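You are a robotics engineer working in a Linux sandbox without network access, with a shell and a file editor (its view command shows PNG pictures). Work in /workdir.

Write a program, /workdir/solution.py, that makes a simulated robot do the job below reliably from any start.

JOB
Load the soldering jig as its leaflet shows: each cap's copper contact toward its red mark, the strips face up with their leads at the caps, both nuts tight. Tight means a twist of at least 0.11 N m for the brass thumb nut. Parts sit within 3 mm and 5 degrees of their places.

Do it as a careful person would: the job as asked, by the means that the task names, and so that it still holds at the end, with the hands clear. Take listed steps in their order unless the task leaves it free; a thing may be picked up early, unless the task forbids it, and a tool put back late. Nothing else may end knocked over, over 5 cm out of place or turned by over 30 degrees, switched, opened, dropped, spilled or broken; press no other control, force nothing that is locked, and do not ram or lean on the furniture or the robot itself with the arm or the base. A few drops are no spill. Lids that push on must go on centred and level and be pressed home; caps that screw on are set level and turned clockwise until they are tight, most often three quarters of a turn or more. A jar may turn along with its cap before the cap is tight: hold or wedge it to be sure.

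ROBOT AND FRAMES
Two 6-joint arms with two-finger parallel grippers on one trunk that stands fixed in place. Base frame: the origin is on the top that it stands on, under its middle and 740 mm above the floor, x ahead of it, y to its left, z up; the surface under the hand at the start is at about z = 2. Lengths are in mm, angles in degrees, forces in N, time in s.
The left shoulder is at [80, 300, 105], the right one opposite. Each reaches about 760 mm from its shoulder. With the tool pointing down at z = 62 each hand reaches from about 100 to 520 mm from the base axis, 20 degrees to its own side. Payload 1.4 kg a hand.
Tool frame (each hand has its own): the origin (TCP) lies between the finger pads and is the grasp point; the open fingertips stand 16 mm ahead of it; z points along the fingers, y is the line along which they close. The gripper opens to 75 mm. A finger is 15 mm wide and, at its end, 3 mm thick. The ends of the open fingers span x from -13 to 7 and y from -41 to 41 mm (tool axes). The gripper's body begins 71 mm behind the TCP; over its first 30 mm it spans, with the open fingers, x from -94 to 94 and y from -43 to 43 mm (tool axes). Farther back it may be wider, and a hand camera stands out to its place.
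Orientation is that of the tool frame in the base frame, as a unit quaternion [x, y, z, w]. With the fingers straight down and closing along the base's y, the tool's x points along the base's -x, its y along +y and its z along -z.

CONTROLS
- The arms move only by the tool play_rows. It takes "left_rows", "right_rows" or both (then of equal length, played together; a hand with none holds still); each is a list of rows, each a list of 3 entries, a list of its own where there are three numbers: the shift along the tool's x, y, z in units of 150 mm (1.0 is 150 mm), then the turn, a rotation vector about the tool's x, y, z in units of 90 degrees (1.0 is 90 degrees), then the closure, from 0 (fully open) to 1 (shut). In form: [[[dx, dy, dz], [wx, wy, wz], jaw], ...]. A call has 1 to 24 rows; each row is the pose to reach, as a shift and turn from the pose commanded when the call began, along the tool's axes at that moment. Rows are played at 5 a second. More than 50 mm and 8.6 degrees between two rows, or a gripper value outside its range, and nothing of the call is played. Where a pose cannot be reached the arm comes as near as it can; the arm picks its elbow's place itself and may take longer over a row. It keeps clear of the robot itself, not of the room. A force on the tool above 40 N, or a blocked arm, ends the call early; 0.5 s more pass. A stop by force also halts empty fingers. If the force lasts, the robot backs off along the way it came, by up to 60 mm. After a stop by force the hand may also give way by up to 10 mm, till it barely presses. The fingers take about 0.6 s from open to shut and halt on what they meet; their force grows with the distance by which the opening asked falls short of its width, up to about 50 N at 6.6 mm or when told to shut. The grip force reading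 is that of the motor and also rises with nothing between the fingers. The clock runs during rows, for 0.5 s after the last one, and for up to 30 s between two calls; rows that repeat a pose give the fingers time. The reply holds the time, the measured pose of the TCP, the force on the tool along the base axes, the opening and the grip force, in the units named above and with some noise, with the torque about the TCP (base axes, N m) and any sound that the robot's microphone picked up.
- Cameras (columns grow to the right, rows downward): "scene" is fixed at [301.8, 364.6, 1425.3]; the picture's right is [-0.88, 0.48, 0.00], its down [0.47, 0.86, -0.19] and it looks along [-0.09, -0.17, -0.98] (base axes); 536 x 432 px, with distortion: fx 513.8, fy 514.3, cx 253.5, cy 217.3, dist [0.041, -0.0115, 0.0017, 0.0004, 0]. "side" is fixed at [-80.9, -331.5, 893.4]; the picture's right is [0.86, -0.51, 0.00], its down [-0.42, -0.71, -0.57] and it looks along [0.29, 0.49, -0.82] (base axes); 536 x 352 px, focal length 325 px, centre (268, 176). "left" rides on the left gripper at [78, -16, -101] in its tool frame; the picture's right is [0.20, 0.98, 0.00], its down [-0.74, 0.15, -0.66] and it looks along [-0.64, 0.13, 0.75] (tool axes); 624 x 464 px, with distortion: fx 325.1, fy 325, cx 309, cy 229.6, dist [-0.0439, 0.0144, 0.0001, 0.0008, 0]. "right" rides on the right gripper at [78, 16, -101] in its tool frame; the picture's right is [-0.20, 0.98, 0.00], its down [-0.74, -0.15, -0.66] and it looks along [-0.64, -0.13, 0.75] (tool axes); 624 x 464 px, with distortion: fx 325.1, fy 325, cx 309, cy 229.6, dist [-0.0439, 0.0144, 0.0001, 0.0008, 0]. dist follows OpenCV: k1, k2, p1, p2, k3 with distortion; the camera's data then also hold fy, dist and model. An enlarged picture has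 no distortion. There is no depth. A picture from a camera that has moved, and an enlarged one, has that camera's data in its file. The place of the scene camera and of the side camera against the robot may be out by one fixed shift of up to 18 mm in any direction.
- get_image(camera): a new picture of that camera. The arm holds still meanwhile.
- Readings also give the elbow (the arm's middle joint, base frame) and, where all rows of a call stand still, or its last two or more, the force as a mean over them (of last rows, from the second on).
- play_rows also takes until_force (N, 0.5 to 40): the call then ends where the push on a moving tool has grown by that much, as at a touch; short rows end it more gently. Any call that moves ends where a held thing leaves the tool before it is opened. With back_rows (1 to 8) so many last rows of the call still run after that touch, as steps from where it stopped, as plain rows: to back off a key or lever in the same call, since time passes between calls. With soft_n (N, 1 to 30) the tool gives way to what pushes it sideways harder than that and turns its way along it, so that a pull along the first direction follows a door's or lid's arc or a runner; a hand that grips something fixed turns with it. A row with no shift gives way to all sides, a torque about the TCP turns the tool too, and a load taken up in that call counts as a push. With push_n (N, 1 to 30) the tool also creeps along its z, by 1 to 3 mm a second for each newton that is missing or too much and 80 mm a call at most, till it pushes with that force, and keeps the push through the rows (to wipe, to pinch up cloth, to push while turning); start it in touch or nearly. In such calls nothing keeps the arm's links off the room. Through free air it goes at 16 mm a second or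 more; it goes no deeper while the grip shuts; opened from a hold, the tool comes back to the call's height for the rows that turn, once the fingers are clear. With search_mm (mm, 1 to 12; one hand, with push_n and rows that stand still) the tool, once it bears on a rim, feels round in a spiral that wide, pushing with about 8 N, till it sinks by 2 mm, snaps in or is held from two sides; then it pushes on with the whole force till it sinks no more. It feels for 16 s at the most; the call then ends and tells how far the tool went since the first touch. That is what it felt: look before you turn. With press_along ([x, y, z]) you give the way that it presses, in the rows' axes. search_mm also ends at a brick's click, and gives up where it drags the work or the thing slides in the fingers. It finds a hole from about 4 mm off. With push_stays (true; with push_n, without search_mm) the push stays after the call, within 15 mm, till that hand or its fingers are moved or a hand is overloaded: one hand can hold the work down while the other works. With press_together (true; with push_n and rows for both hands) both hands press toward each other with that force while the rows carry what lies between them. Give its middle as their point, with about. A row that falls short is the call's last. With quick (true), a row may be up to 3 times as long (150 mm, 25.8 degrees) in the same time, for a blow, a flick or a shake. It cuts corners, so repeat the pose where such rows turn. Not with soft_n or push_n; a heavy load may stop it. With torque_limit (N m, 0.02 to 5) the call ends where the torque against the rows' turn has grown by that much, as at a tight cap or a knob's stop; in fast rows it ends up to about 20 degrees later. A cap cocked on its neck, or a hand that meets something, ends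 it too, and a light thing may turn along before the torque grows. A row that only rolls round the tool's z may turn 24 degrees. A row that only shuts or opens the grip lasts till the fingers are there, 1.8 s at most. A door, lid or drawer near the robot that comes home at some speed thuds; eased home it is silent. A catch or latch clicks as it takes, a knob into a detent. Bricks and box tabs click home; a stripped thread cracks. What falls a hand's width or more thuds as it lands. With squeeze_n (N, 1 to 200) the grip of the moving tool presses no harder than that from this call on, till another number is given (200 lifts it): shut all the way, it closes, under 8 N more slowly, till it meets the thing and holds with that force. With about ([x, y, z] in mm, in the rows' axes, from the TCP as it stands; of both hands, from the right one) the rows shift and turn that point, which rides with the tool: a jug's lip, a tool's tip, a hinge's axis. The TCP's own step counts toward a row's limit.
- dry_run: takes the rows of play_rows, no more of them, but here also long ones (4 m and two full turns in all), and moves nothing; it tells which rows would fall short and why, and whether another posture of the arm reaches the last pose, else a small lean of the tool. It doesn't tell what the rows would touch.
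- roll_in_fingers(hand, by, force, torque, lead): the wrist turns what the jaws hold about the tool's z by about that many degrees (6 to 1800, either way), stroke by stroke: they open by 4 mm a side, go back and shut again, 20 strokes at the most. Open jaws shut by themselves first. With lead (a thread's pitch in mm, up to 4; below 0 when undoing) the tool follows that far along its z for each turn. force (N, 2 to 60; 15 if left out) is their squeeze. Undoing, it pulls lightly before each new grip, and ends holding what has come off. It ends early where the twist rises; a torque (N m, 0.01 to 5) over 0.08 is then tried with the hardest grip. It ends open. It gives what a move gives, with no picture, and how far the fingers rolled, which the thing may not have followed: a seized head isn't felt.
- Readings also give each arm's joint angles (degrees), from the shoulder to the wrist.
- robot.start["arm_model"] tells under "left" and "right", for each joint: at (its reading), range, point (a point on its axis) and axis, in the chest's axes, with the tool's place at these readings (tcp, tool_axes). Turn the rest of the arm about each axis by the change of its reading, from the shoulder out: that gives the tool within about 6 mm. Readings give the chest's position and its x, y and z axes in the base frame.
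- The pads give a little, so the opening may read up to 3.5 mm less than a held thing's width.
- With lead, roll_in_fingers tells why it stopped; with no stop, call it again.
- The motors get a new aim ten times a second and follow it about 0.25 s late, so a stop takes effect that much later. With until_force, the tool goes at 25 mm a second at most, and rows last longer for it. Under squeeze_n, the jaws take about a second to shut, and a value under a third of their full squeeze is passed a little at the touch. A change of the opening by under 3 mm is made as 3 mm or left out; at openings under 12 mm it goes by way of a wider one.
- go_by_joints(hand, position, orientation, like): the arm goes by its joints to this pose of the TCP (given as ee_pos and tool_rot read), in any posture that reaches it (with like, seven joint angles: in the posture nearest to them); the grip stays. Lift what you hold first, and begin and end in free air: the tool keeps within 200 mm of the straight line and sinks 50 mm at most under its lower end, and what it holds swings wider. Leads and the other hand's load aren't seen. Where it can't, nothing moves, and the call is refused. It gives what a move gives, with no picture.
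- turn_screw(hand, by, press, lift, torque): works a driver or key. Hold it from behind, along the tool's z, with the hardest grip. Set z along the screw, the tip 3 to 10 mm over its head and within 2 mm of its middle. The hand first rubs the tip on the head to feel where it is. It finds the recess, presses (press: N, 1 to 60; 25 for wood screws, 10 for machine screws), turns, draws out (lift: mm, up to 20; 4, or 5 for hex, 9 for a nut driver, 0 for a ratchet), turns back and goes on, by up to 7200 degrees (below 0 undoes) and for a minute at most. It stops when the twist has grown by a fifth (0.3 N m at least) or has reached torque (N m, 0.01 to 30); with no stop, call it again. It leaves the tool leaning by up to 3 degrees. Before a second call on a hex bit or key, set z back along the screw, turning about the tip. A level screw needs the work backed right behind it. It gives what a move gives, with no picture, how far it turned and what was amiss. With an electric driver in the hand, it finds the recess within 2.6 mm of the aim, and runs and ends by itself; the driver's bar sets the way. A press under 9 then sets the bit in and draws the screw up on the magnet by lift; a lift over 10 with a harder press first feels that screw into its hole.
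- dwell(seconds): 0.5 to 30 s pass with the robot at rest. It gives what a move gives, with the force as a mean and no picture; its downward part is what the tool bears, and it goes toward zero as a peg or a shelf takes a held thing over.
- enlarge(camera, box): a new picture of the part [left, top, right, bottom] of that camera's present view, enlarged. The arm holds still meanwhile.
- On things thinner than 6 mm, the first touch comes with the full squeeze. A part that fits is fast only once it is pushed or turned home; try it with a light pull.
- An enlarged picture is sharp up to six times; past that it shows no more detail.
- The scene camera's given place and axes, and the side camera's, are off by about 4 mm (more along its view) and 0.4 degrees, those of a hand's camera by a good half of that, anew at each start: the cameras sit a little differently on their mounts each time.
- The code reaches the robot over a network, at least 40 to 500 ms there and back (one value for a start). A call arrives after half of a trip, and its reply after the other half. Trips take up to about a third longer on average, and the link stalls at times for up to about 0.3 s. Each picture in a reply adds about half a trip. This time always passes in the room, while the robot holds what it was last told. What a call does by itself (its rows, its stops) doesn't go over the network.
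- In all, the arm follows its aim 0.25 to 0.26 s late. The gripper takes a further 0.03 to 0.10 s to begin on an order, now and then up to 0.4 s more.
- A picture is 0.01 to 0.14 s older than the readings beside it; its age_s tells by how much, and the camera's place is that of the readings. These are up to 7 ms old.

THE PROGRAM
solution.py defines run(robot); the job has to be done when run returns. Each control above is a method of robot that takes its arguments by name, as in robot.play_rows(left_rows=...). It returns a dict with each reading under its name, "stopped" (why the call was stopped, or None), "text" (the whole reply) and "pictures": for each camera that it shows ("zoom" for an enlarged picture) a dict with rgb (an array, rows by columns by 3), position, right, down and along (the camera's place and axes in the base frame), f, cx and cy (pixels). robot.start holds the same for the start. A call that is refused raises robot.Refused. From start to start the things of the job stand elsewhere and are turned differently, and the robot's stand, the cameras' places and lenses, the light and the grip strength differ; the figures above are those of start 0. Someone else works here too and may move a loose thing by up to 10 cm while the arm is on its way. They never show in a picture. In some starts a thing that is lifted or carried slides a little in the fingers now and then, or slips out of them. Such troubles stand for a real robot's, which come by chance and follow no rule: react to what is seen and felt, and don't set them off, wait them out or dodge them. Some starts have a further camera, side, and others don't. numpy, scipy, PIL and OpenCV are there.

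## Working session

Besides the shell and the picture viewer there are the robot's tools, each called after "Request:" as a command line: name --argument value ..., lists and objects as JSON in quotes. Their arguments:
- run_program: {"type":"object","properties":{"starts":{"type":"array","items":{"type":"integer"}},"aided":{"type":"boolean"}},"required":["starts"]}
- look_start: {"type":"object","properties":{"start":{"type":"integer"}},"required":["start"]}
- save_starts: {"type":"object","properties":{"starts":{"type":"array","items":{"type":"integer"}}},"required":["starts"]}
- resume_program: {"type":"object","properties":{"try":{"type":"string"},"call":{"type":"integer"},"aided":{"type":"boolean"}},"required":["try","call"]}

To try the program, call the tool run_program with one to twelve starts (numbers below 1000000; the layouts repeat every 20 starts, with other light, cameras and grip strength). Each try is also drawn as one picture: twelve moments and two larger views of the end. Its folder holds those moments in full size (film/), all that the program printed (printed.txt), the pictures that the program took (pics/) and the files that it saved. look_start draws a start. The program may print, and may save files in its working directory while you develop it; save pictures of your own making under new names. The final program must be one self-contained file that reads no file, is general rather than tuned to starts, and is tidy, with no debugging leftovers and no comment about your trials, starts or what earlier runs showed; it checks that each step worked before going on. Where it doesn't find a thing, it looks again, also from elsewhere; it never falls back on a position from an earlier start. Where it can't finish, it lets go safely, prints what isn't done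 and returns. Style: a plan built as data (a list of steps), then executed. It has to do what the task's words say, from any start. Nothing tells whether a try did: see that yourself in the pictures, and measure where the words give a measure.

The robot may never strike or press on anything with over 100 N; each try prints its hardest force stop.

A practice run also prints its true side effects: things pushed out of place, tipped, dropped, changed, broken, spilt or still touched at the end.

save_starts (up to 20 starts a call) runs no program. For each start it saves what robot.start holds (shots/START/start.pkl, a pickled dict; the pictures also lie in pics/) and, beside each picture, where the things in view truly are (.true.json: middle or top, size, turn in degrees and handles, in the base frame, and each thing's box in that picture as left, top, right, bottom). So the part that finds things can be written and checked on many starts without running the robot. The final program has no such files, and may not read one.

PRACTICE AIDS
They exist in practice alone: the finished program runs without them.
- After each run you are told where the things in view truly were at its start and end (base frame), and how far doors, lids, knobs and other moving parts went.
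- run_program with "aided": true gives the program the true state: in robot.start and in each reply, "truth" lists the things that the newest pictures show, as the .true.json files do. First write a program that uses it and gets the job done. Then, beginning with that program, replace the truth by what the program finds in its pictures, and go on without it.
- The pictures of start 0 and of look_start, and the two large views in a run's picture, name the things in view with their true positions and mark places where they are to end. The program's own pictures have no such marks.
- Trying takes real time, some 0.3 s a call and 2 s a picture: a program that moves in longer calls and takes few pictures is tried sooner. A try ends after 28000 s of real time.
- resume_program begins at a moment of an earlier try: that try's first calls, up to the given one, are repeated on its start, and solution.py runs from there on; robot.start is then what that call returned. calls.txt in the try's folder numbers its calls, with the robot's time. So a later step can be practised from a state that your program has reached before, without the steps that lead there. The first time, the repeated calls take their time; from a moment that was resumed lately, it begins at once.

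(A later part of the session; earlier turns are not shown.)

```bash
cd /workdir && cat src/5_parts.py
```

```text
# ------------------------------------------------------------------------------- parts

@dataclass(eq=False)
class Grip:
    hand: np.ndarray        # in the part's frame
    width: float
    opening: float
    cost: float
    seats: bool = True      # whether the part can be seated when held like this

    def holds(self, arm):
        return abs(arm.width + 1 - self.width) < 3


def grips(tip, yaws, width, opening, pitches=(0, -15, 15, -30, 30), leans=(0,), cost=0, steepest=30):
    """Grips at one spot of a part; those that lean or pitch too steeply only move it aside."""
    found = []
    for lean, pitch, yaw in itertools.product(leans, pitches, yaws):
        rise = np.abs(np.sin(np.radians((pitch, lean)))) @ (4, .4 * opening)
        awkward = abs(pitch) / 10 + max(pitch - 10, 0) / 8 + abs(lean) / 3
        found.append(Grip(hand_pose(tip + rise * UP, yaw, pitch, lean), width, opening, cost + awkward,
                          not lean and abs(pitch) <= steepest))
    return found


@dataclass(eq=False)
class Kind:
    name: str
    solids: list
    colour: str             # what it mostly shows from above, and how clearly at the least
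    clear: float
    turns: range            # the yaws that differ in outline
    alike: tuple            # the yaws that make no difference at all
    seats: list             # in the jig's frame, in the order of loading
    entry: float            # how far above its seat it begins to engage
    grips: list
    squeeze: float
    spots: list             # where it may be put down for a new grip
    play: tuple             # how far from their places its corners may be seen, along x and y
    tip: float = 0          # how far it is tipped to enter a recess; 0 if it goes onto pins
    match: float = .55      # the share of its edges that must be found
    roll: np.ndarray = None     # if it lies the wrong way up: how it is put down, and what it then is
    becomes: "Kind" = None
    catches: list = ()          # or the grips with which the other hand takes it over

    @property
    def family(self):
        return self.becomes.family if self.becomes else self

    @property
    def height(self):
        return max(s.z[1] for s in self.solids if s.sharp)

    @property
    def reach(self):
        return footprint(self.solids).max() / 2

    def corners(self, margin=0):
        x, y = footprint(self.solids) / 2 + margin
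        return grid(span(x), span(y), (0, self.height))

    def lies_level(self, T):
        return np.ptp(apply(T, self.corners()[::2])[:, 2]) < 2.5

    def underside(self):
        """Points all over what the part shows from below, drawn in so that its sides may touch things."""
        half, middle = footprint(self.solids) / 2, (*self.solids[0].centre, 0)
        points = grid(*(np.linspace(*span(size - .5), int(size)) for size in half), [0])
        heights = levels([(self.solids, np.eye(4))], points + middle, -1)
        points = points * (*1 - 2.5 / half, 0) + middle
        points[:, 2] = heights - heights.min()
        return points[heights < self.height]

    def overlap(self, A, B):
        """Whether two such parts would lie on one another."""
        width = footprint(self.solids).min()
        end = np.r_[footprint(self.solids) - width, 0] / 2
        a, b = (apply(T, np.linspace(-end, end, 30))[:, :2] for T in (A, B))
        return norm(a[:, None] - b, axis=2).min() < width + 3


CAP_PLAY = 3.5      # degrees that a cap may seem turned in its pocket
CAP_TURNING_GRIPS = grips((0, 0, 9), (0, 180), 26, 36)
BOARD_SPOTS = [(112, y, BOARD_TOP) for y in (-130, -78, -26, 26, 78, 130)]
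MAT_SPOTS = [(x, y, MAT_TOP) for x in (20, 100, 180) for y in (-195, 195)]
ANY_YAW = tuple(range(0, 360, 20))
STEEP = (0, -15, 15, -30, 30, 45)
ANY_TILT = dict(pitches=STEEP, leans=(0, -9, 9))

CAPS = Kind(
    "cap", CAP, "blue", clear=.1, turns=range(1), alike=(0,),
    seats=[flat(0, y, BOARD_TOP) for y in LANES[::-1]], entry=2.4, play=(1.6, 1.6), tip=8, squeeze=30,
    grips=(grips((0, 0, 6.2), (90, -90), 12.6, 24, steepest=15, **ANY_TILT)
           + grips((0, 0, 6.2), (0, 180), 26, 37, cost=.5, steepest=15, **ANY_TILT)),
    spots=[flat(*spot, yaw) for spot in BOARD_SPOTS[2:] for yaw in range(0, 360, 45)])
PLATES = Kind(
    "keeper plate", PLATE, "steel", clear=.2, turns=range(0, 360, 4), alike=(0,),
    seats=[flat(z=17.5)], entry=PIN_TOP - 17.5, play=(2.3, 2.3), squeeze=45, match=.62,
    grips=(grips((-29.2, 0, 6), (0, 180), 59.2, 73, steepest=15)
           + grips((-29.2, 0, 6), (90, -90), 10, 24, cost=2, steepest=-1, **ANY_TILT)),
    spots=[flat(119, 0, BOARD_TOP), *(flat(x, 215, MAT_TOP, yaw) for x in (105, 45) for yaw in (90, -90))])
STRIPS = Kind(
    "strip", STRIP, "white", clear=.55, turns=range(0, 180, 3), alike=(0,),
    seats=[flat(105, y, RAIL_TOP) for y in LANES], entry=2, play=(1.7, 1.3), tip=14, squeeze=22,
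    grips=[grip for x, cost in ((-18, 0), (8, 1), (-32, 1))
           for grip in grips((x, 0, -3.5), (0, 180), 10.4, 21, (0, -15, 15, 30), cost=cost)],
    spots=[flat(105, y, 27) for y in (-78, -26)])
BARS = Kind(
    "pressure bar", BAR, "yellow", clear=.15, turns=range(0, 180, 2), alike=(0, 180),
    seats=[flat(STUD_X, 0, 26.6)], entry=STUD_TOP - 26.6, play=(2.5, 2.5), squeeze=45, match=.45,
    grips=([grip for z, opening, cost in ((4, 24, 0), (6, 19, 1.5), (8, 17.5, 3))
            for grip in grips((0, 0, z), (90,), 14, opening, cost=cost)]
           + [grip for y in (-70, 70, -100, 100)
              for grip in grips((0, y, 3), (90,), 14, 24, leans=(0, -9, 9), cost=abs(y) / 18, steepest=-1)]),
    spots=[flat(105, -195, MAT_TOP, 90), flat(-80, -60, MAT_TOP), flat(112, 0, 27.3)])
NUTS = Kind(
    "nut", NUT, "brass", clear=.2, turns=range(1), alike=ANY_YAW,
    seats=[flat(STUD_X, y, THREAD_TOP) for y in (STUD_Y, -STUD_Y)], entry=STUD_TOP - THREAD_TOP,
    play=(2, 2), squeeze=25,
    grips=(grips((0, 0, 3), (0,), 25.4, 38, steepest=0, **ANY_TILT)
           + grips((0, 0, 6), (0,), 25.4, 36, (-15, 30, 45), cost=1.5, steepest=0)),
    spots=[flat(*spot) for spot in BOARD_SPOTS + MAT_SPOTS])
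KINDS = (CAPS, PLATES, STRIPS, BARS, NUTS)


def rolling_grips(tip):
    return grips(tip, (180,), 25.4, 38, (-36,), steepest=45) + grips(tip, (0,), 25.4, 38, (42,), steepest=45)


def rolled(before, after):
    """Most of a quarter turn about a point that lies at these heights; the part falls the rest."""
    return pose(after * UP, (0, 80, 0)) @ flat(z=-before)


# A nut that has fallen may lie on its rim or upside down. One or two rolls set it right.
OPEN_SPOTS = MAT_SPOTS + [(170, -300, MAT_TOP), *itertools.product((20, 100, 180), (290, 360), [MAT_TOP])]
NUTS_ON_RIM = replace(
    NUTS, name="nut on its rim", solids=NUT_ON_RIM, match=.45, turns=range(0, 180, 10),
    alike=(0,), squeeze=45, roll=rolled(12.7, 9.5), becomes=NUTS,
    grips=(rolling_grips((3, 0, 5.5))
           + grips((0, 0, 5), (0, 180), 25.4, 38, steepest=-1, **ANY_TILT)
           + grips((0, 0, 5), (90, -90), 12, 30, cost=2, steepest=-1, **ANY_TILT)),
    spots=[flat(*spot, yaw) for spot in OPEN_SPOTS for yaw in range(0, 360, 30)])
UPTURNED_NUTS = replace(
    NUTS, name="upturned nut", solids=UPTURNED_NUT, match=.45,
    squeeze=45, roll=rolled(4.5, 13.3), becomes=NUTS_ON_RIM,
    grips=rolling_grips((3, 0, 2)) + grips((0, 0, 2), (0,), 25.4, 38, steepest=-1, **ANY_TILT),
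    spots=[flat(*spot) for spot in OPEN_SPOTS])

# An upturned cap or plate is passed to the other hand, which takes it from the opposite side.
UPTURNED_CAPS = replace(
    CAPS, name="upturned cap", solids=UPTURNED_CAP, alike=ANY_YAW, becomes=CAPS,
    grips=grips((0, 0, 5), (0,), 41.8, 56), catches=grips((0, 0, -4), (90, -90), 41.8, 68, (0,)),
    spots=[flat(*spot, yaw) for spot in BOARD_SPOTS for yaw in range(0, 360, 45)])
UPTURNED_PLATES = replace(
    PLATES, name="upturned keeper plate", solids=UPTURNED_PLATE, becomes=PLATES,
    grips=[grip for y in span(26) for grip in grips((0, y, 16), (0, 180), 19, 48, STEEP, steepest=45)],
    catches=grips((-29.2, 0, 9), (90, -90), 10, 40))
UPTURNED = {kind.family: kind for kind in (UPTURNED_CAPS, UPTURNED_PLATES, UPTURNED_NUTS)}


@dataclass(eq=False)
class Part:
    kind: Kind
    pose: np.ndarray
    seat: int = None        # which seat it is in, if any


# What tells a part's ends apart (copper contact, solder pads, collar): the points where it
# shows, the solids that may hide it, and a vote from the colours seen there.
MARKS = {
    CAPS: (grid((-13.5, -10.5), (-4.5, -1.5, 1.5, 4.5), [4.25]), CAP[2:3],
           lambda red, green, blue: np.mean(red > blue - .1) - .4),
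    STRIPS: (grid(np.arange(-73, -62, .7), np.arange(-3.5, 3.6, .7), [2]), [],
             lambda red, green, blue: min(np.ptp(np.percentile(green, (5, 80))), .4) - .2),
    NUTS_ON_RIM: (grid((6, 7, 8), (-2, 0, 2), [18.3]), NUT_ON_RIM,
                  lambda red, green, blue: np.mean(red > green + .05) - .4)}


def faces_backward(pictures, kind, T):
    """Whether a part's mark shows at the other end than T says."""
    (points, hiding, vote), votes = MARKS[kind], 0
    for picture, sign in itertools.product(pictures, (1, -1)):
        world = apply(T, points * (sign, sign, 1))
        seen = picture.shows(world) & (first_hits([(hiding, T)], picture.eye, world - picture.eye)[1] > 1)
        if seen.mean() > .45:
            votes += sign * vote(*picture.colours(world[seen]).T)
    note("      votes", kind.name, votes, level=2 if kind is NUTS_ON_RIM else 3)  #DBG
    return votes < -.1


def upside_down(picture, kind, T):
    """Whether a part shows its underside: a nut's collar, or the plain back of a cap or plate."""
    def contrast(points, cut):
        points = np.c_[points, np.full(len(points), kind.solids[kind.family is NUTS].z[1])]
        return np.ptp(np.percentile(picture.colours(apply(T, points)).mean(1), (cut, 100 - cut)))

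    def rings(*radii):
        return [(r * math.cos(a), r * math.sin(a)) for r in radii for a in np.arange(0, 6.2, .26)]

    if kind.family is NUTS:
        note("      collar", contrast(rings(4.6, 5.3, 6, 6.7), 5), contrast(rings(8.5, 9.5), 5), level=2)  #DBG
        return contrast(rings(4.6, 5.3, 6, 6.7), 5) > 2 * contrast(rings(8.5, 9.5), 5) + .1
    if kind.family is CAPS:
        note("      plain", contrast(rings(8, 11, 14, 17), 10), level=2)  #DBG
        return contrast(rings(8, 11, 14, 17), 10) < .4
    if kind.family is PLATES: note("      plain", contrast(grid([kind.solids[1].centre[0]], range(-60, 61, 3), [0])[:, :2], 15), level=2)  #DBG
    handle_line = [(kind.solids[1].centre[0], y) for y in range(-60, 61, 3)]
    return kind.family is PLATES and contrast(handle_line, 15) < .5


def measure(pictures, part, spread, others, search=0, turns=(0,), pivot=None):
    """Fit a part, turning it end for end where its marks say so."""
    kind = part.kind
    if kind is NUTS_ON_RIM:
        fit = locate(pictures, WHEEL, part.pose @ WHEEL_ON_RIM, spread, others, search, turns, part.pose)
        return replace(fit, pose=fit.pose @ inv(WHEEL_ON_RIM))
    solids = HELD_NUT if kind is NUTS and pivot is not None else kind.solids
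    fit = locate(pictures, solids, part.pose, spread, others, search, turns, pivot)
    if kind in (CAPS, STRIPS) and pivot is None and faces_backward(pictures, kind, fit.pose):
        fit = locate(pictures, kind.solids, fit.pose @ flat(yaw=180), spread, others)
    return fit


LEVEL_SPREAD = (10, 10, 1.5, .5, .5, 10)    # of a loose part about the pose expected
LEANING_SPREAD = (10, 10, 3, 5, 5, 10)
TILTS = ((0, 0, 0), (14, 0, 0), (-14, 0, 0), (0, 14, 0), (0, -14, 0))


class Bench:
    """What is known of the work place. The jig, as first seen, fixes the world frame."""
    AREA = ((-190, 480), (-520, 520))       # where parts may lie, in the jig's frame

    def __init__(self, robot):
        self.robot, self.parts = robot, []
        self.jig = self.rack = self.leaflet = self.overview = self.first_tiles = None
        self.camera_error = np.eye(4)

    def bodies(self, *without):
        rack = [] if self.rack is None else [(RACK, self.rack)]
        return [(JIG, self.jig), *rack, *((p.kind.solids, p.pose) for p in self.parts if p not in without)]

    def room(self, *without):
        """All that the arms must keep clear of, with a wider berth for parts in their seats."""
        seated = [p for p in self.parts if p.seat is not None and p not in without]
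        return Room([*self.bodies(*without, *seated), (LEAFLET, self.leaflet), (NEIGHBOURS, self.jig),
                     (ROBOT, np.eye(4)), *(([s.padded(3) for s in p.kind.solids], p.pose) for p in seated)])

    def landmarks(self):
        """The jig's model with the strips that lie in its slots, and the other bodies."""
        strips = self.seated(STRIPS)
        solids = [s.shifted(STRIPS.seats[p.seat][:3, 3]) for p in strips for s in STRIP]
        return JIG + solids, self.bodies(*strips)[1:]

    def loose(self, kind):
        return [p for p in self.parts if kind in (p.kind, p.kind.family) and p.seat is None]

    def seated(self, kind):
        return [p for p in self.parts if p.kind is kind and p.seat is not None]

    def on_jig(self, kinds):
        """The parts of these kinds that lie above the jig's board, in the order of loading."""
        return [p for kind in kinds for p in self.parts if p.kind is kind and p.pose[2, 3] > BOARD_TOP + 1]

    def free_seats(self, kind):
        return sorted(set(range(len(kind.seats))) - {p.seat for p in self.seated(kind)})

    def heights(self, points, without=None):
        return np.maximum(MAT_TOP, levels(self.bodies(without), points))

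    def is_free(self, kind, T, without=None):
        """Whether nothing stands higher than a resting spot where the part would cover it."""
        x, y = footprint(kind.solids) / 2 + 4
        points = grid(*(np.linspace(-half, half, int(half / 2) + 2) for half in (x, y)), [0])
        if kind.solids[0].radius:
            points = points[norm(points, axis=1) <= x]
        return self.heights(apply(T, points), without).max() < T[2, 3] + .5

    def settled(self, kind, T):
        """The pose into which a part tips when it is laid level on what is under its place in T."""
        middle, half = kind.underside.mean(0), (footprint(kind.solids) / 2 + 20).astype(int)
        frame = flat(*apply(T, middle)[:2], 0, yaw_of(T))
        ground = self.heights(apply(frame, grid(*(range(-n, n) for n in half), [0]))).reshape(2 * half)
        tilt, steps = np.zeros(3), grid(range(-3, 4), range(-3, 4), [0]) * (*50 / half[::-1], 0)
        for scale in (*[1] * 11, .3, .1):
            tilts = tilt + scale * steps
            points = (kind.underside - middle) @ Rotation.from_rotvec(-tilts, degrees=True).as_matrix()
            x, y = (points[..., :2] + half + .5).astype(int).transpose(2, 0, 1)
            heights = (ground[x, y] - points[..., 2]).max(1)
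            tilt, height = tilts[heights.argmin()], heights.min()
        return frame @ pose(height * UP, tilt) @ pose(-middle)

    def scene(self, points=None):
        """A picture from the scene camera, enlarged around the points if there are any."""
        if points is None:
            picture = self.overview = Picture(self.robot.get_image(camera="scene")["pictures"]["scene"])
        else:
            box = self.overview.box_around(points)
            picture = Picture(self.robot.enlarge(camera="scene", box=box)["pictures"]["zoom"])
        picture.pose = self.camera_error @ picture.pose
        return picture

    def find_jig(self):
        spread = (20, 20, 20, .4, .4, 4)
        view = TopView([self.scene()], np.eye(4), ((50, 750), (-500, 700)), BOARD_TOP, 4)
        for _, guess in view.find(JIG, ("wood", "rail"), range(-45, 46, 3), 2):
            fit = locate([self.overview], JIG, guess, spread, search=10)
            close = self.scene(apply(fit.pose, [(x, y, 0) for x in (-50, 210) for y in span(170)]))
            fit = locate([close], JIG, fit.pose, spread)
            if fit.good():
                self.jig = flat(*fit.pose[:2, 3], 0, yaw_of(fit.pose))
                self.camera_error = self.jig @ inv(fit.pose)
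                self.overview.pose = self.camera_error @ self.overview.pose
                note("jig", fit.pose[:3, 3], turn_of(fit.pose), fit.share)  #DBG
                return
        raise Trouble("the jig was not found")

    def find_leaflet(self):
        """The stand whose white front has the clearest lower and side borders."""
        def face(up, y):
            return up * LEAFLET_RIDGE / LEAFLET_HEIGHT, y, MAT_TOP + up

        half, picture = LEAFLET_WIDTH / 2, self.overview
        borders = [(face(up, s * (half - 5)), face(up, s * (half + 6)))
                   for up in range(20, 220, 14) for s in (1, -1)]
        borders += [(face(6, y), (-6, y, MAT_TOP)) for y in range(-195, 200, 26)]
        places = grid(range(200, 400, 3), range(-200, 200, 4), [0])
        paper, best = colour_evidence(picture.log - picture.cast, "paper"), -np.inf
        for yaw in range(-10, 11, 2):
            points = apply(self.jig, places[:, None] + apply(flat(yaw=yaw), np.reshape(borders, (-1, 3))))
            seen = picture.sample(paper, picture.project(points))
            score = (seen[:, ::2] - seen[:, 1::2]).mean(1)
            if score.max() > best:
                best, self.leaflet = score.max(), self.jig @ flat(*places[score.argmax()], yaw)
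        note("leaflet", (inv(self.jig) @ self.leaflet)[:2, 3], yaw_of(self.leaflet), float(best))  #DBG

    def survey(self, kinds):
        """Find the loose parts of these kinds afresh with the scene camera."""
        (x0, x1), (y0, y1) = self.AREA
        xs, ys = np.linspace(x0, x1, 3), np.linspace(y0, y1, 5)
        tiles = [self.scene(apply(self.jig, [(x, y, 10) for x in xs[i:i + 2] for y in ys[j:j + 2]]))
                 for i in range(2) for j in range(4)]
        upset = [p for p in self.loose(NUTS) if p.kind.becomes]     # their way up is known, but hard to see
        self.parts = [p for p in self.parts if p.seat is not None or p.kind.family not in kinds]
        for part in upset:
            self.parts += self.confirmed(part.kind, levelled(part.pose), self.scene)
        for kind in sorted(kinds, key=lambda kind: -kind.reach):    # small parts may lie on large ones
            self.spot(kind, tiles, self.scene)
        self.first_tiles = self.first_tiles or tiles
        for tile, before in zip(tiles, self.first_tiles):
            tile.cover_unchanged(before)
        for kind in filter(self.missing, kinds):
            self.spot(kind, tiles, self.scene)

    def sight_seated(self, part):
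        """Measure from above a part that was put into its seat."""
        kind, others, spread = part.kind, self.bodies(part), (3, 3, .3, .3, .3, 4)
        picture = self.scene(apply(part.pose, kind.corners(60)))
        jig = locate([picture], JIG, self.jig, (.5, .5, .01, .01, .01, .1), self.bodies()[1:])
        picture.pose = self.jig @ inv(jig.pose) @ picture.pose
        fit = measure([picture], part, spread, others)
        if not fit.good(.6):
            turns = range(-40, 41, 8) if kind is CAPS else (-4, 0, 4)
            fit = max(fit, measure([picture], part, spread, others, 5, turns), key=Fit.score)
        note("  inspected", kind.name, part.seat, (inv(part.pose) @ fit.pose)[:3, 3], yaw_of(inv(part.pose) @ fit.pose), fit.share)  #DBG
        return fit

    def in_seat(self, part):
        kind, fit = part.kind, self.sight_seated(part)
        off, points = inv(part.pose) @ fit.pose, kind.corners() * (not kind.solids[0].radius)
        return (fit.good(.45) and (abs(apply(off, points) - points)[:, :2] < kind.play).all()
                and (kind is not CAPS or abs(yaw_of(off)) < CAP_PLAY))

    def inspect(self, kinds):
        """Forget the parts of these kinds that were seated but are not seen in their seats."""
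        self.parts = [p for p in self.parts if p.seat is None or p.kind not in kinds or self.in_seat(p)]

    def missing(self, kind):
        return len(kind.seats) - sum(p.kind.family is kind.family for p in self.parts)

    def lowered(self, kind, T):
        """The pose T, moved up or down until the part just touches what is under it."""
        T = levelled(T) if kind.lies_level(T) else T
        points = apply(T, kind.underside)
        return raised(T, (self.heights(points) - points[:, 2]).max())

    def resting(self, picture, kind, T, search):
        """Fit a loose part near T, trying the ways in which it could rest there."""
        def tried(start, search=5):
            level = kind.lies_level(start)
            fit = measure([picture], Part(kind, start), LEVEL_SPREAD if level else LEANING_SPREAD,
                          self.bodies(), search, turns)
            note("        tried", kind.name, (inv(self.jig) @ start)[:3, 3], tilt_of(start), "->", (inv(self.jig) @ fit.pose)[:3, 3], tilt_of(fit.pose), fit.share, fit.matched, level=3)  #DBG
            return replace(fit, pose=levelled(fit.pose)) if level else fit

        def merit(fit):
            return fit.share + .08 * kind.lies_level(fit.pose)

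        turns = range(0, 360, 15) if kind is CAPS else (-12, 0, 12) if kind is NUTS_ON_RIM else (0,)
        if kind is STRIPS and self.rack is None:
            return tried(flat(*T[:2, 3], RACK_TOP, yaw_of(T)), search)
        first = tried(self.settled(kind, T), search)
        best = tried(self.settled(kind, first.pose))
        if abs(best.pose - first.pose)[2, 3] < 1.5:
            best = max(best, first, key=merit)
        for _ in range(3 if kind.family in (CAPS, PLATES) else 0):
            if merit(best) < .95:
                starts = [levelled(best.pose), *(best.pose @ pose(turn=turn) for turn in TILTS)]
                best = max((tried(self.lowered(kind, start)) for start in starts), key=merit)
                best = tried(self.lowered(kind, best.pose))
        return best if tilt_of(best.pose) < 45 else Fit(T)

    def confirmed(self, kind, T, closer):
        """The loose part that a closer look shows near T, as a list of one or none."""
        search = 25 if kind is BARS else 14
        picture = closer(apply(self.settled(kind, T), kind.corners(search + 6)))
        for way_up in [kind, UPTURNED[kind]] if kind in UPTURNED else [kind]:
            fit = self.resting(picture, way_up, T @ flat(yaw=180 * (way_up is not kind)), search)
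            note("  spotted", way_up.name, fit.share, fit.matched, (inv(self.jig) @ fit.pose)[:3, 3], yaw_of(fit.pose), tilt_of(fit.pose), dev_truth(kind.family, fit.pose))  #DBG
            if fit.good(way_up.match) and (
                    kind.becomes or upside_down(picture, way_up, fit.pose) == (way_up is not kind)):
                backward = kind is NUTS_ON_RIM and faces_backward([picture], kind, fit.pose)
                return [Part(way_up, fit.pose @ flat(yaw=180 * backward))]
        return []

    def spot(self, kind, pictures, closer):
        """Add the parts of a kind that show in the pictures and are not yet known."""
        level, eye = RACK_TOP if kind is STRIPS else MAT_TOP, pictures[0].eye
        top = next(s.z[1] for s in kind.solids if s.colour == kind.colour)
        view = TopView(pictures, self.jig, self.AREA, level + top, 3 if kind.reach > 100 else 2)
        for score, T in view.find(kind.solids, (kind.colour,), kind.turns, len(kind.seats) + 7):
            known = any(p.kind.family is kind.family and norm((p.pose - T)[:2, 3]) < 12 for p in self.parts)
            drawn = first_hits([(LEAFLET_CORE, self.leaflet)], eye, (T[:3, 3] - eye)[None])[1] < 1
            if known or drawn or score < kind.clear or not self.missing(kind):
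                continue
            seats = [Part(kind.family, self.jig @ kind.seats[i], i) for i in self.free_seats(kind.family)]
            part = next((p for p in seats if norm((p.pose - T)[:2, 3]) < 20 and self.in_seat(p)), None)
            self.parts += [part] if part else self.confirmed(kind, T, closer)
        if kind is NUTS and self.missing(kind):
            self.spot(NUTS_ON_RIM, pictures, closer)
        if self.rack is None and self.loose(STRIPS):
            middle = np.median([p.pose[:2, 3] for p in self.loose(STRIPS)], 0)
            self.rack = flat(*middle, 0, np.median([yaw_of(p.pose) for p in self.loose(STRIPS)]))
```

```bash
cd /workdir && cat src/6_plan.py
```

```text
# ---------------------------------------------------------------------------- planning

DETOUR_COST = 6     # of putting a part down for a new grip
SCREW_OPENING = 44


def beyond(a, b):
    """The signed distance from a corner, given how far a point lies beyond either of its sides."""
    return np.hypot(a.clip(0), b.clip(0)) + np.maximum(a, b).clip(max=0)


class Room:
    """Solids to keep clear of."""

    def __init__(self, bodies):
        solids = [(s, T @ flat(*s.centre, np.mean(s.z))) for solids, T in bodies for s in solids]
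        self.frames = np.array([T for _, T in solids])
        self.halves = np.array([(*s.half, np.ptp(s.z) / 2) for s, _ in solids])
        self.radii = np.array([s.radius for s, _ in solids])
        extents = self.halves + np.outer(self.radii, (1, 1, 0))
        self.tops = self.frames[:, 2, 3] + (abs(self.frames[:, 2, :3]) * extents).sum(1)

    def gap(self, cloud):
        """The least distance from balls (x, y, z, radius) to any solid or to the table."""
        near = self.tops > cloud[:, 2].min() - 30
        rows = inv(self.frames[near])[:, :3].transpose(1, 2, 0)
        along, across, level = abs(cloud[:, :3] @ rows[:, :3] + rows[:, 3:]) - self.halves[near].T[:, None]
        distance = beyond(beyond(along, across) - self.radii[near], level)
        return (np.minimum(distance.min(1), cloud[:, 2] - MAT_TOP) - cloud[:, 3]).min()


def skin(sections, spacing, radius):
    """Balls over the sides of a body that is given by the corners of its cross-sections."""
    balls = []
    for near, far in zip(sections, sections[1:]):
        step = spacing(near[0, 2])
        for corners in np.linspace(near, far, int(abs(far[0, 2] - near[0, 2]) / step) + 2):
            for i, j in ((0, 1), (1, 3), (3, 2), (2, 0)):
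                count = int(norm(corners[i] - corners[j]) / step) + 1
                balls += [(*p, radius(p[2])) for p in np.linspace(corners[i], corners[j], count, False)]
    return balls


@functools.cache
def hand_cloud(opening):
    """The hand as balls; the farther from the fingertips, the more room they ask for."""
    camera = [(78, y, -117, 32) for y in (-16, 16)] + [(40, 0, -140, 25)]
    return np.array(camera + [
        ball for sections in (*gripper_corners(opening), section_corners(WRIST))
        for ball in skin(sections, lambda z: 6 + min(-z, 80) / 4, lambda z: np.interp(-z, (15, 85), (0, 7)))])


@functools.cache
def part_cloud(kind):
    corners = kind.corners(10 if kind is STRIPS else 0).reshape(4, 2, 3).transpose(1, 0, 2)
    return np.array(skin(corners, lambda z: 14, lambda z: 0))


def arm_cloud(arm, joints, opening, load=None):
    """The hand, the forearm and a load (kind, pose in the hand) as balls in the world."""
    def placed(T, cloud):
        return np.c_[apply(T, cloud[:, :3]), cloud[:, 3]]

    hand, frames = arm.calibration.hand(joints), link_frames(arm.side, joints)
    elbow, wrist, roll = (frames[i][:3, 3] for i in (2, 3, 4))
    links = np.vstack([np.linspace(elbow, wrist, 6)[2:], [roll]])
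    clouds = [placed(hand, hand_cloud(opening)), np.c_[links, np.full(len(links), 55)]]
    if load:
        clouds.append(placed(hand @ load[1], part_cloud(load[0])))
    return np.vstack(clouds)


def strain(arm, hand, opening, room, above=24):
    """A cost that grows as the hand nears the arm's limits or other things, there and above."""
    joints = [arm.calibration.joints(raised(hand, height)) for height in (0, above)]
    margin = min(map(joint_margin, joints))
    if margin < 2:
        return np.inf
    gap = min(room.gap(arm_cloud(arm, q, opening)) for q in joints)
    return np.inf if gap < .2 else max(0, 12 - margin) / 4 + max(0, 3 - gap)


def tipped(kind, goal, lead, angle, back=0, above=0):
    """A part at its seat with the edge toward `lead` lowest, just clear of the floor."""
    rise = footprint(kind.solids)[1] / 2 * math.sin(math.radians(angle)) + .3
    turned = pose(goal[:3, 3] - back * lead + (rise + above) * UP, angle * np.cross(UP, lead))
    return turned @ flat(yaw=yaw_of(goal))


def best_tip(arm, kind, goal, grip, room):
    """The cost, lead and angle of the easiest way to tip a part toward one of the fingers."""
    across = unit((goal @ grip.hand)[:3, 1] * (1, 1, 0))
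    return min(((strain(arm, tipped(kind, goal, lead, kind.tip * share, 1.8) @ grip.hand, grip.width, room, 8)
                 + 6 * (1 - share), lead, kind.tip * share)
                for lead in (across, -across) for share in (.3, .6, 1)), key=lambda way: way[0])


@dataclass
class Move:
    """One carry of a part."""
    cost: float
    part: Part = None
    arm: Arm = None
    grip: Grip = None
    origin: np.ndarray = None
    goal: np.ndarray = None
    seat: int = None            # none if the part is only put down for a new grip
    hold: np.ndarray = None     # the part's pose in the hand, while it is held

    def hand_at(self, T):
        return T @ inv(self.hold)

    def check_grip(self):
        if not self.grip.holds(self.arm):
            raise Trouble(f"the fingers do not hold the {self.part.kind.name}")


def best_handover(bench, arms, giver, kind, grip):
    """The cost and the pose in the air at which an upturned part changes hands, and the second carry."""
    receiver, room, ways = next(arm for arm in arms if arm is not giver), bench.room(), []
    meetings = [pose((x, 0, 250), (-90 * SIDES[giver.side], 0, 0)) @ flat(yaw=spin)
                for x in (260, 330) for spin in range(0, 360, 30)]
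    spots = [bench.jig @ T for T in kind.spots if bench.is_free(kind.becomes, bench.jig @ T)]
    for catch in kind.catches:
        taking = pose(kind.height * UP, (0, 180, 0)) @ catch.hand
        costs = [strain(giver, T @ grip.hand, grip.opening, room)
                 + strain(receiver, T @ taking, catch.opening, room) for T in meetings]
        meeting = meetings[np.argmin(costs)]
        for spot in (raised(T, max(0, 2 - catch.hand[2, 3])) for T in spots):
            cost = catch.cost + min(costs) + strain(receiver, spot @ catch.hand, catch.opening, room)
            onward = Move(cost, None, receiver, catch, meeting @ taking @ inv(catch.hand), spot)
            ways.append((cost, meeting, onward))
    return min(ways, key=lambda way: way[0], default=(np.inf, None, None))


def best_move(bench, arms, kind, failures, in_the_way=()):
    """The cheapest carry of a part to its seat, or the first of two by way of a resting spot.

    A part that is in the way goes onto the mat, one that leans is first laid level, and one that
    lies the wrong way up is turned over. A part that lies on the seat goes before others; a way
    that has failed costs more.
    """
    seat = None if kind.becomes else min(bench.free_seats(kind), default=0)
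    goal = bench.jig @ kind.seats[seat or 0]
    first = in_the_way or [part for part in bench.loose(kind) if kind.overlap(part.pose, goal)]
    seat_room, spot_room = bench.room(*first), bench.room()
    spots = [bench.jig @ T for T in kind.spots if not in_the_way or T[2, 3] == MAT_TOP]
    ways = [(arm, grip) for arm in arms for grip in kind.grips]

    def blame(arm, hand):
        changes = (inv(T @ f.grip.hand) @ hand for f in failures if f.arm is arm
                   for T in ([f.origin, f.goal] if f.seat is None else [f.origin]))
        return sum(2 + 4 * math.exp(-norm(turn_of(T)) / 25) for T in changes if norm(T[:3, 3]) < 20)

    def easiest(arm, grip, places, room, above=24, roll=np.eye(4)):
        turned = (T @ flat(yaw=turn) @ roll for T in places for turn in kind.alike)
        return min(((strain(arm, T @ grip.hand, grip.opening, room, above) + blame(arm, T @ grip.hand), T)
                    for T in turned), key=lambda pair: pair[0], default=(np.inf, goal))

    @functools.cache
    def free(i, without=None):
        return bench.is_free(kind, spots[i], without)

    @functools.cache
    def seating(arm, grip):
        if not grip.seats:
            return np.inf, goal
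        if kind.catches:
            return best_handover(bench, arms, arm, kind, grip)[:2]
        if kind.becomes:
            return easiest(arm, grip, [T for i, T in enumerate(spots) if free(i)], spot_room, roll=kind.roll)
        cost, place = easiest(arm, grip, [goal], seat_room, max(24, kind.entry + 5))
        if kind.tip and cost < np.inf:
            cost += best_tip(arm, kind, goal, grip, seat_room)[0]
        return cost, place

    @functools.cache
    def onward(i):
        return min((grip.cost + seating(arm, grip)[0] + easiest(arm, grip, [spots[i]], spot_room)[0]
                    for arm, grip in ways if seating(arm, grip)[0] < np.inf), default=np.inf)

    takes, best = [], Move(np.inf)
    for part in first or bench.loose(kind):
        room, direct = bench.room(part), not in_the_way and (kind.becomes or kind.lies_level(part.pose))
        for arm, grip in ways:
            if grip.cost < best.cost:
                cost, origin = easiest(arm, grip, [part.pose], room)
                cost += grip.cost
                takes.append(Move(cost, part, arm, grip, origin))
                if direct and cost < best.cost and cost + seating(arm, grip)[0] < best.cost:
                    extra, place = seating(arm, grip)
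                    best = Move(cost + extra, part, arm, grip, origin, place, seat)
    for take in sorted(takes, key=lambda move: move.cost):
        for i, spot in enumerate(spots):
            if (take.cost + DETOUR_COST < best.cost and norm((spot - take.origin)[:2, 3]) > 10
                    and free(i, take.part)):
                cost, place = easiest(take.arm, take.grip, [spot], spot_room)
                cost += take.cost + DETOUR_COST
                if cost < best.cost and cost + onward(i) < best.cost:
                    best = replace(take, cost=cost + onward(i), goal=place)
    return best if best.part else None


def best_turn(bench, arms, cap, seen):
    """The arm and grip that most easily turn a cap from how it is seen to how it belongs."""
    def cost(arm, grip):
        return grip.cost + sum(strain(arm, T @ grip.hand, grip.opening, room) for T in (seen, cap.pose))

    room = bench.room(cap)
    arm, grip = min(itertools.product(arms, CAP_TURNING_GRIPS), key=lambda way: cost(*way))
    if cost(arm, grip) == np.inf:
        raise Trouble("neither hand can turn the cap back")
    return arm, grip


def screw_pose(nut, yaw):
    return hand_pose(nut.pose[:3, 3] + 4.5 * UP, yaw)


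def best_stroke(bench, arms, nut):
    """The arm that turns a nut most easily, and the clockwise run of yaws that it goes through."""
    room, yaws = bench.room(nut), -7. * np.arange(74)
    costs = [[strain(arm, screw_pose(nut, yaw), SCREW_OPENING, room) for yaw in yaws] for arm in arms]
    for count in (22, 14, 7):
        runs = np.lib.stride_tricks.sliding_window_view(costs, count, axis=1).sum(2)
        if runs.min() < np.inf:
            arm, first = np.unravel_index(runs.argmin(), runs.shape)
            return arms[arm], yaws[first:first + count]
    raise Trouble("neither hand can turn the nut")


def hand_at_rest(side, azimuth, radius, height, yaw=0):
    return hand_pose(apply(flat(*shoulder(side)[:2], 0, azimuth), (radius, 0, height)), azimuth + yaw)


def crossings(side, start, goal, heights):
    """Poses to pass between two places: directly, drawn in, or by way of one near the shoulder."""
    def ends(height):
        return [raised(T, max(0, height - T[2, 3])) for T in (start, goal)]

    def drawn_in(T, radius):
        outward = T[:2, 3] - shoulder(side)[:2]
        return flat(*unit(outward) * min(0, radius - norm(outward))) @ T

    yield from map(ends, heights)
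    for radius, (first, last) in itertools.product((330, 240), map(ends, heights)):
        yield [first, drawn_in(first, radius), drawn_in(last, radius), last]
    for height, azimuth, radius, yaw in itertools.product(
            heights[-2:], range(-60, 61, 20), (200, 300), range(-90, 91, 45)):
        first, last = ends(height)
        yield [first, hand_at_rest(side, azimuth, radius, height, yaw), last]


def route_to(arm, goal, room, opening, load=None, heights=(45, 65, 85, 110, 140)):
    """Joint readings that lead up, across and down to a pose, as low and direct as is clear."""
    def within_limits(T):
        return np.clip(arm.calibration.joints(arm.within_reach(T)), JOINT_LOW + 1, JOINT_HIGH - 1)

    def gaps(route, load):
        return (room.gap(arm_cloud(arm, joints, opening, load)) for a, b in zip(route, route[1:])
                for joints in np.linspace(a, b, int(abs(b - a).max() / 4) + 2))

    best = least = min(1, room.gap(arm_cloud(arm, arm.joints, opening)) - 1)
    choice, end = None, within_limits(goal)
    for poses in crossings(arm.side, arm.hand, goal, heights):
        route = [within_limits(T) for T in poses]
        if all(gap > best for gap in gaps(route, load)) and min(gaps([route[-1], end], None)) > least:
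            best, choice = min(gaps(route, load)), [*route, end]
        if best > 14:
            break
    note("    route", float(best), len(choice or ()), level=2)  #DBG
    if choice is None:
        raise NoWay(f"the {arm.side} arm has no clear way")
    return choice
```

```bash
cd /workdir && sed -n 1,222p src/7_skills.py; echo ......; sed -n '/def tighten/,$p' src/7_skills.py; cat src/8_run.py
```

```text
# ------------------------------------------------------------------------------ skills

HAND_SPREAD = np.repeat((3, .6), 3)         # of a calibrated hand about its expected pose
HELD_SPREAD = (4, .4, 2, 1, 4, 1)           # of a part in the fingers, in the hand's axes
SWAY = np.array([.5, 1, 1, 0, -1, -1, -.5, 0])
NUDGES = ((0, 0), (0, 0), (.9, 0), (-.9, 0), (0, .9), (0, -.9))     # for each try at a seat
ASIDE, BEHIND = (105, 200), (140, 330)      # behind the bench an arm hides nothing from above
SNUG, TIGHT = .1, .2                        # N m on a nut; the job asks for 0.11


class Worker:
    """The two arms at the bench. One works at a time while the other is parked."""

    def __init__(self, robot):
        self.robot, self.bench = robot, Bench(robot)
        self.arms = [Arm(robot, side) for side in SIDES]
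        self.parked = set()

    # ---- getting about

    def swing_out(self, arm, *places):
        """Draw the arm in and swing it out to its own side, through places (azimuth, radius)."""
        arm.set_out()
        drawn_in = hand_at_rest(arm.side, np.clip(arm.joints[0], -45, 45), 200, 130)
        route = [] if abs(arm.joints[0]) > 90 else [arm.calibration.joints(drawn_in)]
        if route and self.bench.leaflet is not None:
            route = route_to(arm, drawn_in, self.bench.room(), round(arm.width))
        rests = [hand_at_rest(arm.side, azimuth * SIDES[arm.side], radius, 130) for azimuth, radius in places]
        arm.follow(route + [arm.calibration.joints(T) for T in rests], rest=1)

    def park(self, arm):
        if arm not in self.parked:
            self.swing_out(arm, ASIDE, BEHIND)
            arm.forget_aim()
            self.parked.add(arm)

    def park_all(self):
        for arm in self.arms:
            self.park(arm)

    def travel(self, arm, hand, move=None, **options):
        """Park the other arm and go to a pose."""
        self.park(next(other for other in self.arms if other is not arm))
        self.go(arm, hand, move, **options)

    def go(self, arm, hand, move=None, **options):
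        """Go to a pose by a clear route; with a move, its part is in the fingers."""
        if arm in self.parked:
            self.parked.remove(arm)
            self.swing_out(arm, ASIDE)
        arm.set_out()
        room, load = self.bench.room(move and move.part), move and (move.part.kind, move.hold)
        arm.follow(route_to(arm, hand, room, round(arm.width), load, **options))

    def withdraw(self):
        """Let go, lift and park whichever hand is at work."""
        for arm in self.arms:
            if arm not in self.parked:
                arm.set_opening(min(arm.width + 10, FULL_OPENING))
                arm.lift(30)
                self.park(arm)

    # ---- looking about

    def safe_views(self, arm, xs, ys, marks):
        """Hand poses high over the mat, with their joints and the marks that each one shows."""
        room, picture = self.bench.room(), arm.look()
        for x, y, yaw, pitch in itertools.product(xs, ys, range(-150, 181, 30), (-15, 15)):
            hand = self.bench.jig @ hand_pose((x, y, 115), yaw, pitch)
            joints, picture.pose = arm.calibration.joints(hand), hand @ arm.mount
            if joint_margin(joints) > 5 and room.gap(arm_cloud(arm, joints, FULL_OPENING)) > 30:
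                yield hand, joints, picture.shows(marks) & (norm(marks - picture.eye, axis=1) < 380)

    def sight_jig(self, arm, picture, calibrated=True):
        """Correct the hand's pose, and with it the picture's, by where the jig shows."""
        hand, jig, (solids, others) = arm.hand, self.bench.jig, self.bench.landmarks()
        find = functools.partial(locate, [picture], solids, others=others, pivot=hand)
        fit = find(jig, HAND_SPREAD, reaches=NEAR) if calibrated else Fit(jig)
        if not fit.good(.58, 140):
            if calibrated:
                fit = find(jig, 2 * HAND_SPREAD, search=12, reaches=FAR)
            else:
                widely = dict(spread=6 * HAND_SPREAD, search=30, turns=(-6, -2, 2, 6), reaches=FAR)
                fit = max((find(jig @ flat(y=y), **widely) for y in range(-45, 46, 15)), key=Fit.score)
                fit = best_lane([picture], solids, fit, 6 * HAND_SPREAD, others, hand)
            if not fit.good(.65, 300):
                note("    jig NOT seen", (jig @ inv(fit.pose) @ hand - hand)[:3, 3], turn_of(jig @ inv(fit.pose)), fit.share, fit.matched)  #DBG
                return
        note("    jig seen", (jig @ inv(fit.pose) @ hand - hand)[:3, 3], turn_of(jig @ inv(fit.pose)), fit.share, fit.matched)  #DBG
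        arm.calibration.learn(arm.joints, jig @ inv(fit.pose) @ hand)
        picture.pose = arm.hand @ arm.mount

    def calibrate(self, arm):
        """Sight the jig in postures that differ as much as they can."""
        marks = apply(self.bench.jig, [(x, y, 20) for x in (-20, 45, 175) for y in range(-130, 131, 26)])
        views = [(hand, joints * (2, 1, 1, 1, 1, .6)) for hand, joints, shown
                 in self.safe_views(arm, (-60, 20, 100), range(-260, 261, 65), marks) if shown.mean() > .45]
        note("    views", len(views))  #DBG
        sightings, used = arm.calibration.sightings, []
        while views and len(used) < 12 and len(sightings) < 5:
            middle = np.mean([posture for _, posture in views], 0)
            novelty = [min((norm(posture - other) for other in used), default=-norm(posture - middle))
                       for _, posture in views]
            hand, posture = views.pop(int(np.argmax(novelty)))
            used.append(posture)
            with contextlib.suppress(NoWay):
                self.travel(arm, hand, heights=(115, 140))
                self.sight_jig(arm, arm.look(), calibrated=False)
        if len(sightings) < 4:
            raise Trouble(f"the {arm.side} camera could not make out the jig")

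    def take_stock(self, kinds=()):
        """Check the seats of these kinds, and look afresh for all parts that are not in theirs."""
        self.park_all()
        self.bench.inspect(kinds)
        self.bench.survey([kind for kind in KINDS if self.bench.free_seats(kind)])

    def search(self, kind):
        """Look for missing parts with the hands' cameras, first where the scene camera is blind."""
        bench = self.bench
        marks = apply(bench.jig, grid(*(range(*ends, 30) for ends in bench.AREA), [10]))
        eye = bench.overview.eye
        blind = first_hits([(LEAFLET, bench.leaflet)], eye, marks - eye)[1] < 1
        worth = np.where(blind | ~bench.overview.shows(marks), 5., 1)
        views = [(arm, hand, shown) for arm in self.arms for hand, _, shown
                 in self.safe_views(arm, range(-60, 341, 80), range(-450, 451, 100), marks)]
        for _ in range(12):
            arm, hand, shown = max(views, key=lambda view: worth @ view[2])
            worth[shown] /= 20
            with contextlib.suppress(NoWay):
                arm.set_opening(FULL_OPENING)
                self.travel(arm, hand, heights=(115, 140))
                picture = arm.look()
                bench.spot(kind, [picture], functools.partial(arm.look_closer, picture))
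            if bench.loose(kind) or not bench.missing(kind):
                return
        raise Trouble(f"a {kind.name} was not found")

    # ---- taking

    def views(self, arm, picture, part):
        """The pictures from the hand that measure a part best."""
        if part.kind.family in (PLATES, BARS):
            return [picture]
        middle = apply(arm.hand, (15, 0, 0)) if part.kind is STRIPS else part.pose[:3, 3]
        close = arm.look_closer(picture, middle + [(x, y, 0) for x in span(42) for y in span(42)])
        return [picture, close] if part.kind is STRIPS else [close]

    def look_at(self, arm, part, roughly):
        """Measure a lying part with the hand's camera.

        The bar's ends, and a nut on its rim, are made out only by the scene camera.
        """
        if part.kind is NUTS_ON_RIM:
            return
        kind, picture, others = part.kind, arm.look(), self.bench.bodies(part)
        pictures = [picture] if roughly else self.views(arm, picture, part)
        search, turns = (20, (-6, 0, 6)) if roughly else (4, (0,))
        for spread in (LEVEL_SPREAD, LEANING_SPREAD) if kind.lies_level(part.pose) else (LEANING_SPREAD,):
            fit = measure(pictures, part, spread, others, search, turns)
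            if kind.family is PLATES and roughly:
                fit = best_lane(pictures, kind.solids, fit, spread, others)
            if fit.good():
                break
        change = inv(part.pose) @ fit.pose
        note("    looked", kind.name, change[:3, 3], turn_of(change), fit.share, fit.matched)  #DBG
        if kind is BARS:
            fit.pose = fit.pose @ flat(y=-change[1, 3])
        if not fit.good() or (abs(change[0, 3]) > 6 if kind is BARS else norm(change[:2, 3]) > 25):
            raise Trouble(f"the {kind.name} is not where it was")
        if kind.alike == ANY_YAW:
            fit.pose = fit.pose @ flat(yaw=-yaw_of(change))
        part.pose = levelled(fit.pose) if spread is LEVEL_SPREAD else fit.pose

    def fetch(self, move):
        """Take a part and lift it."""
        arm, grip, part, kind = move.arm, move.grip, move.part, move.part.kind
        part.pose, room = move.origin, self.bench.room(part)

        def over(height):
            return arm.within_reach(raised(part.pose @ grip.hand, kind.height - grip.hand[2, 3] + height))

        near = arm.calibration.joints(over(12))
        arm.set_opening(max([grip.opening] + [opening for opening in (40, 55, FULL_OPENING)
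                                              if room.gap(arm_cloud(arm, near, opening)) > 5]))
        self.travel(arm, over(25))
        self.look_at(arm, part, roughly=True)
        change = inv(move.origin) @ part.pose
        if norm(change[:2, 3]) > 6 or abs(yaw_of(change)) > 10:
            if strain(arm, part.pose @ grip.hand, grip.opening, room) == np.inf:
                raise Trouble(f"the {kind.name} lies otherwise than it did")
            self.travel(arm, over(25))
        arm.line(over(12))
        self.look_at(arm, part, roughly=False)
        grasp = part.pose @ grip.hand
        arm.set_opening(grip.opening)
        arm.settle(over(6), 1.5)
        arm.line(grasp, step=4)
        note("    at grasp", (inv(grasp) @ arm.hand)[:3, 3], turn_of(inv(grasp) @ arm.hand), arm.force)  #DBG
        short = (arm.hand - grasp)[2, 3]
        if short > 2 and arm.force[2] < 7:
            arm.line(raised(grasp, 1 - short))
        if (arm.hand - grasp)[2, 3] > 3:
            raise Trouble(f"the fingers met something beside the {kind.name}")
        arm.set_opening(0, kind.squeeze)
        note("    gripped", arm.width, arm.reply[f"{arm.side}_finger_force"], (inv(grasp) @ arm.hand)[:3, 3], turn_of(inv(grasp) @ arm.hand))  #DBG
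        move.check_grip()
        move.hold = inv(arm.hand) @ part.pose
        move.hold[1, 3] = inv(grip.hand)[1, 3]
        engaged = any(kind.overlap(part.pose, self.bench.jig @ T) for T in kind.seats)
        part.seat = None
        arm.lift(15 + kind.entry * engaged, 5)
        move.check_grip()

    # ---- placing

    def look_held(self, move):
        """Measure the hand against the jig, and the part in the hand."""
        arm, part, others = move.arm, move.part, self.bench.bodies(move.part)
        move.check_grip()
        picture = arm.look()
        part.pose = arm.hand @ move.hold
......
# ------------------------------------------------------------------------------- steps

TRIES = 40      # carries at the most in one step


def get_ready(worker):
    """Find the jig, the leaflet and the parts, and calibrate both arms."""
    for arm in worker.arms:
        worker.swing_out(arm, ASIDE)
        arm.find_fingertips()
        worker.park(arm)
    worker.bench.find_jig()
    worker.bench.find_leaflet()
    worker.take_stock()
    for arm in worker.arms[::-1]:
        worker.calibrate(arm)


def carry(worker, move):
    """Make a move; whether it went as planned."""
    kind = move.part.kind
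    note("move", kind.name, move.seat, move.arm.side, move.cost, apply(inv(worker.bench.jig), move.origin[:3, 3]), tilt_of(move.origin), "to", apply(inv(worker.bench.jig), move.goal[:3, 3]), move.grip.width, move.grip.hand[2, :2])  #DBG
    try:
        worker.fetch(move)
        if move.seat is not None:
            worker.seat(move)
        elif tilt_of(move.goal) < 45:
            worker.set_down(move, move.goal)
        elif kind.catches:
            worker.hand_over(move)
            worker.set_down(move, move.goal)
        else:
            worker.set_down(move, move.goal)
            move.part.kind, move.part.pose = kind.becomes, move.goal @ inv(kind.roll)
        return True
    except (Trouble, worker.robot.Refused) as trouble:
        print(f"Trying again: {trouble}")
        note("TROUBLE", kind.name, trouble, level=0)  #DBG
        worker.back_out(move)
        return False


def load(worker, *kinds):
    """Fill every seat of these kinds, each of which lies on those before it."""
    bench, failures, planned, stuck = worker.bench, [], False, 0
    for _ in range(TRIES):
        if not planned:
            worker.take_stock(kinds)
        kind = next((kind for kind in kinds if bench.free_seats(kind)), None)
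        if kind is None:
            return
        covering = bench.on_jig(kinds[kinds.index(kind) + 1:])[-1:]
        if not covering and not bench.loose(kind):
            worker.search(kind)
        odd = covering or [part for part in bench.loose(kind) if part.kind.becomes]
        move = best_move(bench, worker.arms, odd[0].kind if odd else kind, failures, covering)
        stuck = 0 if move else stuck + 1
        if stuck > 3:
            raise Trouble(f"no {kind.name} can be brought to its place")
        done = move and carry(worker, move)
        if move and not done:
            failures.append(move)
        planned = done and not odd and bench.loose(kind)
        checkpoint(worker, kind.name)  #DBG
    raise Trouble("too many tries failed")


def straighten_caps(worker):
    """Turn back any cap that the leads of its strip have dragged round."""
    for cap in worker.bench.seated(CAPS):
        for tries_left in (3, 2, 1, 0):
            worker.park_all()
            yaw = yaw_of(inv(cap.pose) @ worker.bench.sight_seated(cap).pose)
            if abs(yaw) < CAP_PLAY:
                break
            if not tries_left:
                raise Trouble("a cap stays turned")
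            note("TROUBLE cap turned", yaw, level=0)  #DBG
            try:
                worker.turn_back(cap, yaw)
            except (Trouble, worker.robot.Refused) as trouble:
                print(f"Trying again: {trouble}")
                worker.withdraw()


def run_near(worker, arm, nut, yaws):
    """Turn the nut to just above the bar, which would tip if one end were pressed alone."""
    for _ in range(int(3500 / np.ptp(yaws))):
        remaining = (nut.pose[2, 3] - BAR_TOP - .4) * 360 / THREAD_LEAD
        if remaining < 15:
            return
        worker.stroke(arm, nut, yaws[yaws[0] - yaws < remaining], 20, SNUG)
    raise Trouble("a nut does not turn freely")


def run_down(worker, arm, nut, yaws):
    """Turn the nut until it bears on the bar."""
    for _ in range(int(3500 / np.ptp(yaws))):
        if worker.stroke(arm, nut, yaws, 20, SNUG) < np.inf and nut.pose[2, 3] < BAR_TOP + 1.5:
            return
    raise Trouble("a nut does not come down on the bar")


def tighten(worker, arm, nut, yaws):
    """Turn slowly with the hardest grip, until the nut withstands the twist at once or thrice in a row."""
    withstood = 0
    for attempt in range(16):
        turned = worker.stroke(arm, nut, yaws[0] - .8 * np.arange(22), 200, TIGHT)
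        withstood = withstood + 1 if turned < np.inf else 0
        if turned < 4 or withstood == 3:
            return
        if attempt % 4 == 3 and not withstood:
            run_down(worker, arm, nut, yaws)
    raise Trouble("a nut does not get tight")


def screw(worker, seat, *stages):
    """Take hold of a nut on its stud and go through the stages, anew if the hand is disturbed."""
    nut = next(part for part in worker.bench.seated(NUTS) if part.seat == seat)
    for tries_left in (2, 1, 0):
        try:
            arm, yaws = best_stroke(worker.bench, worker.arms, nut)
            worker.reach_into_jig(arm, screw_pose(nut, yaws[0]), SCREW_OPENING)
            for stage in stages:
                stage(worker, arm, nut, yaws)
            return arm.lift(22)
        except (Trouble, worker.robot.Refused) as trouble:
            note("TROUBLE nut", trouble, level=0)  #DBG
            if not tries_left:
                raise
            print(f"Trying again: {trouble}")
            worker.withdraw()


def check_all(worker):
    worker.park_all()
    worker.bench.inspect(KINDS)
    for kind in KINDS:
        if worker.bench.free_seats(kind):
            raise Trouble(f"a {kind.name} is not seen in its place")


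PLAN = [
    ("find the parts and calibrate", get_ready),
    ("set the caps in their pockets", load, CAPS),
    ("lay the keeper plate on its pins", load, CAPS, PLATES),
    ("lay the strips in their slots", load, STRIPS),
    ("see that the caps still face their marks", straighten_caps),
    ("lay the pressure bar on its studs", load, STRIPS, BARS),
    ("put the nuts on the studs", load, STRIPS, BARS, NUTS),
    ("run the left nut down close to the bar", screw, 0, run_near),
    ("run the right nut down onto the bar", screw, 1, run_down),
    ("run the left nut down and tighten it", screw, 0, run_down, tighten),
    ("tighten the right nut", screw, 1, tighten),
    ("try the left nut again", screw, 0, tighten),
    ("draw the hands back and check the loaded jig", check_all),
]


def run(robot):
    worker = Worker(robot)
    for done, (name, step, *arguments) in enumerate(PLAN):
        try:
            step(worker, *arguments)
        except (Trouble, robot.Refused) as trouble:
            print(f"Stopped: {trouble}. Not done:", "; ".join(entry[0] for entry in PLAN[done:]))
            with contextlib.suppress(Trouble, robot.Refused):
                worker.withdraw()
            return
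        print("Done:", name)
```

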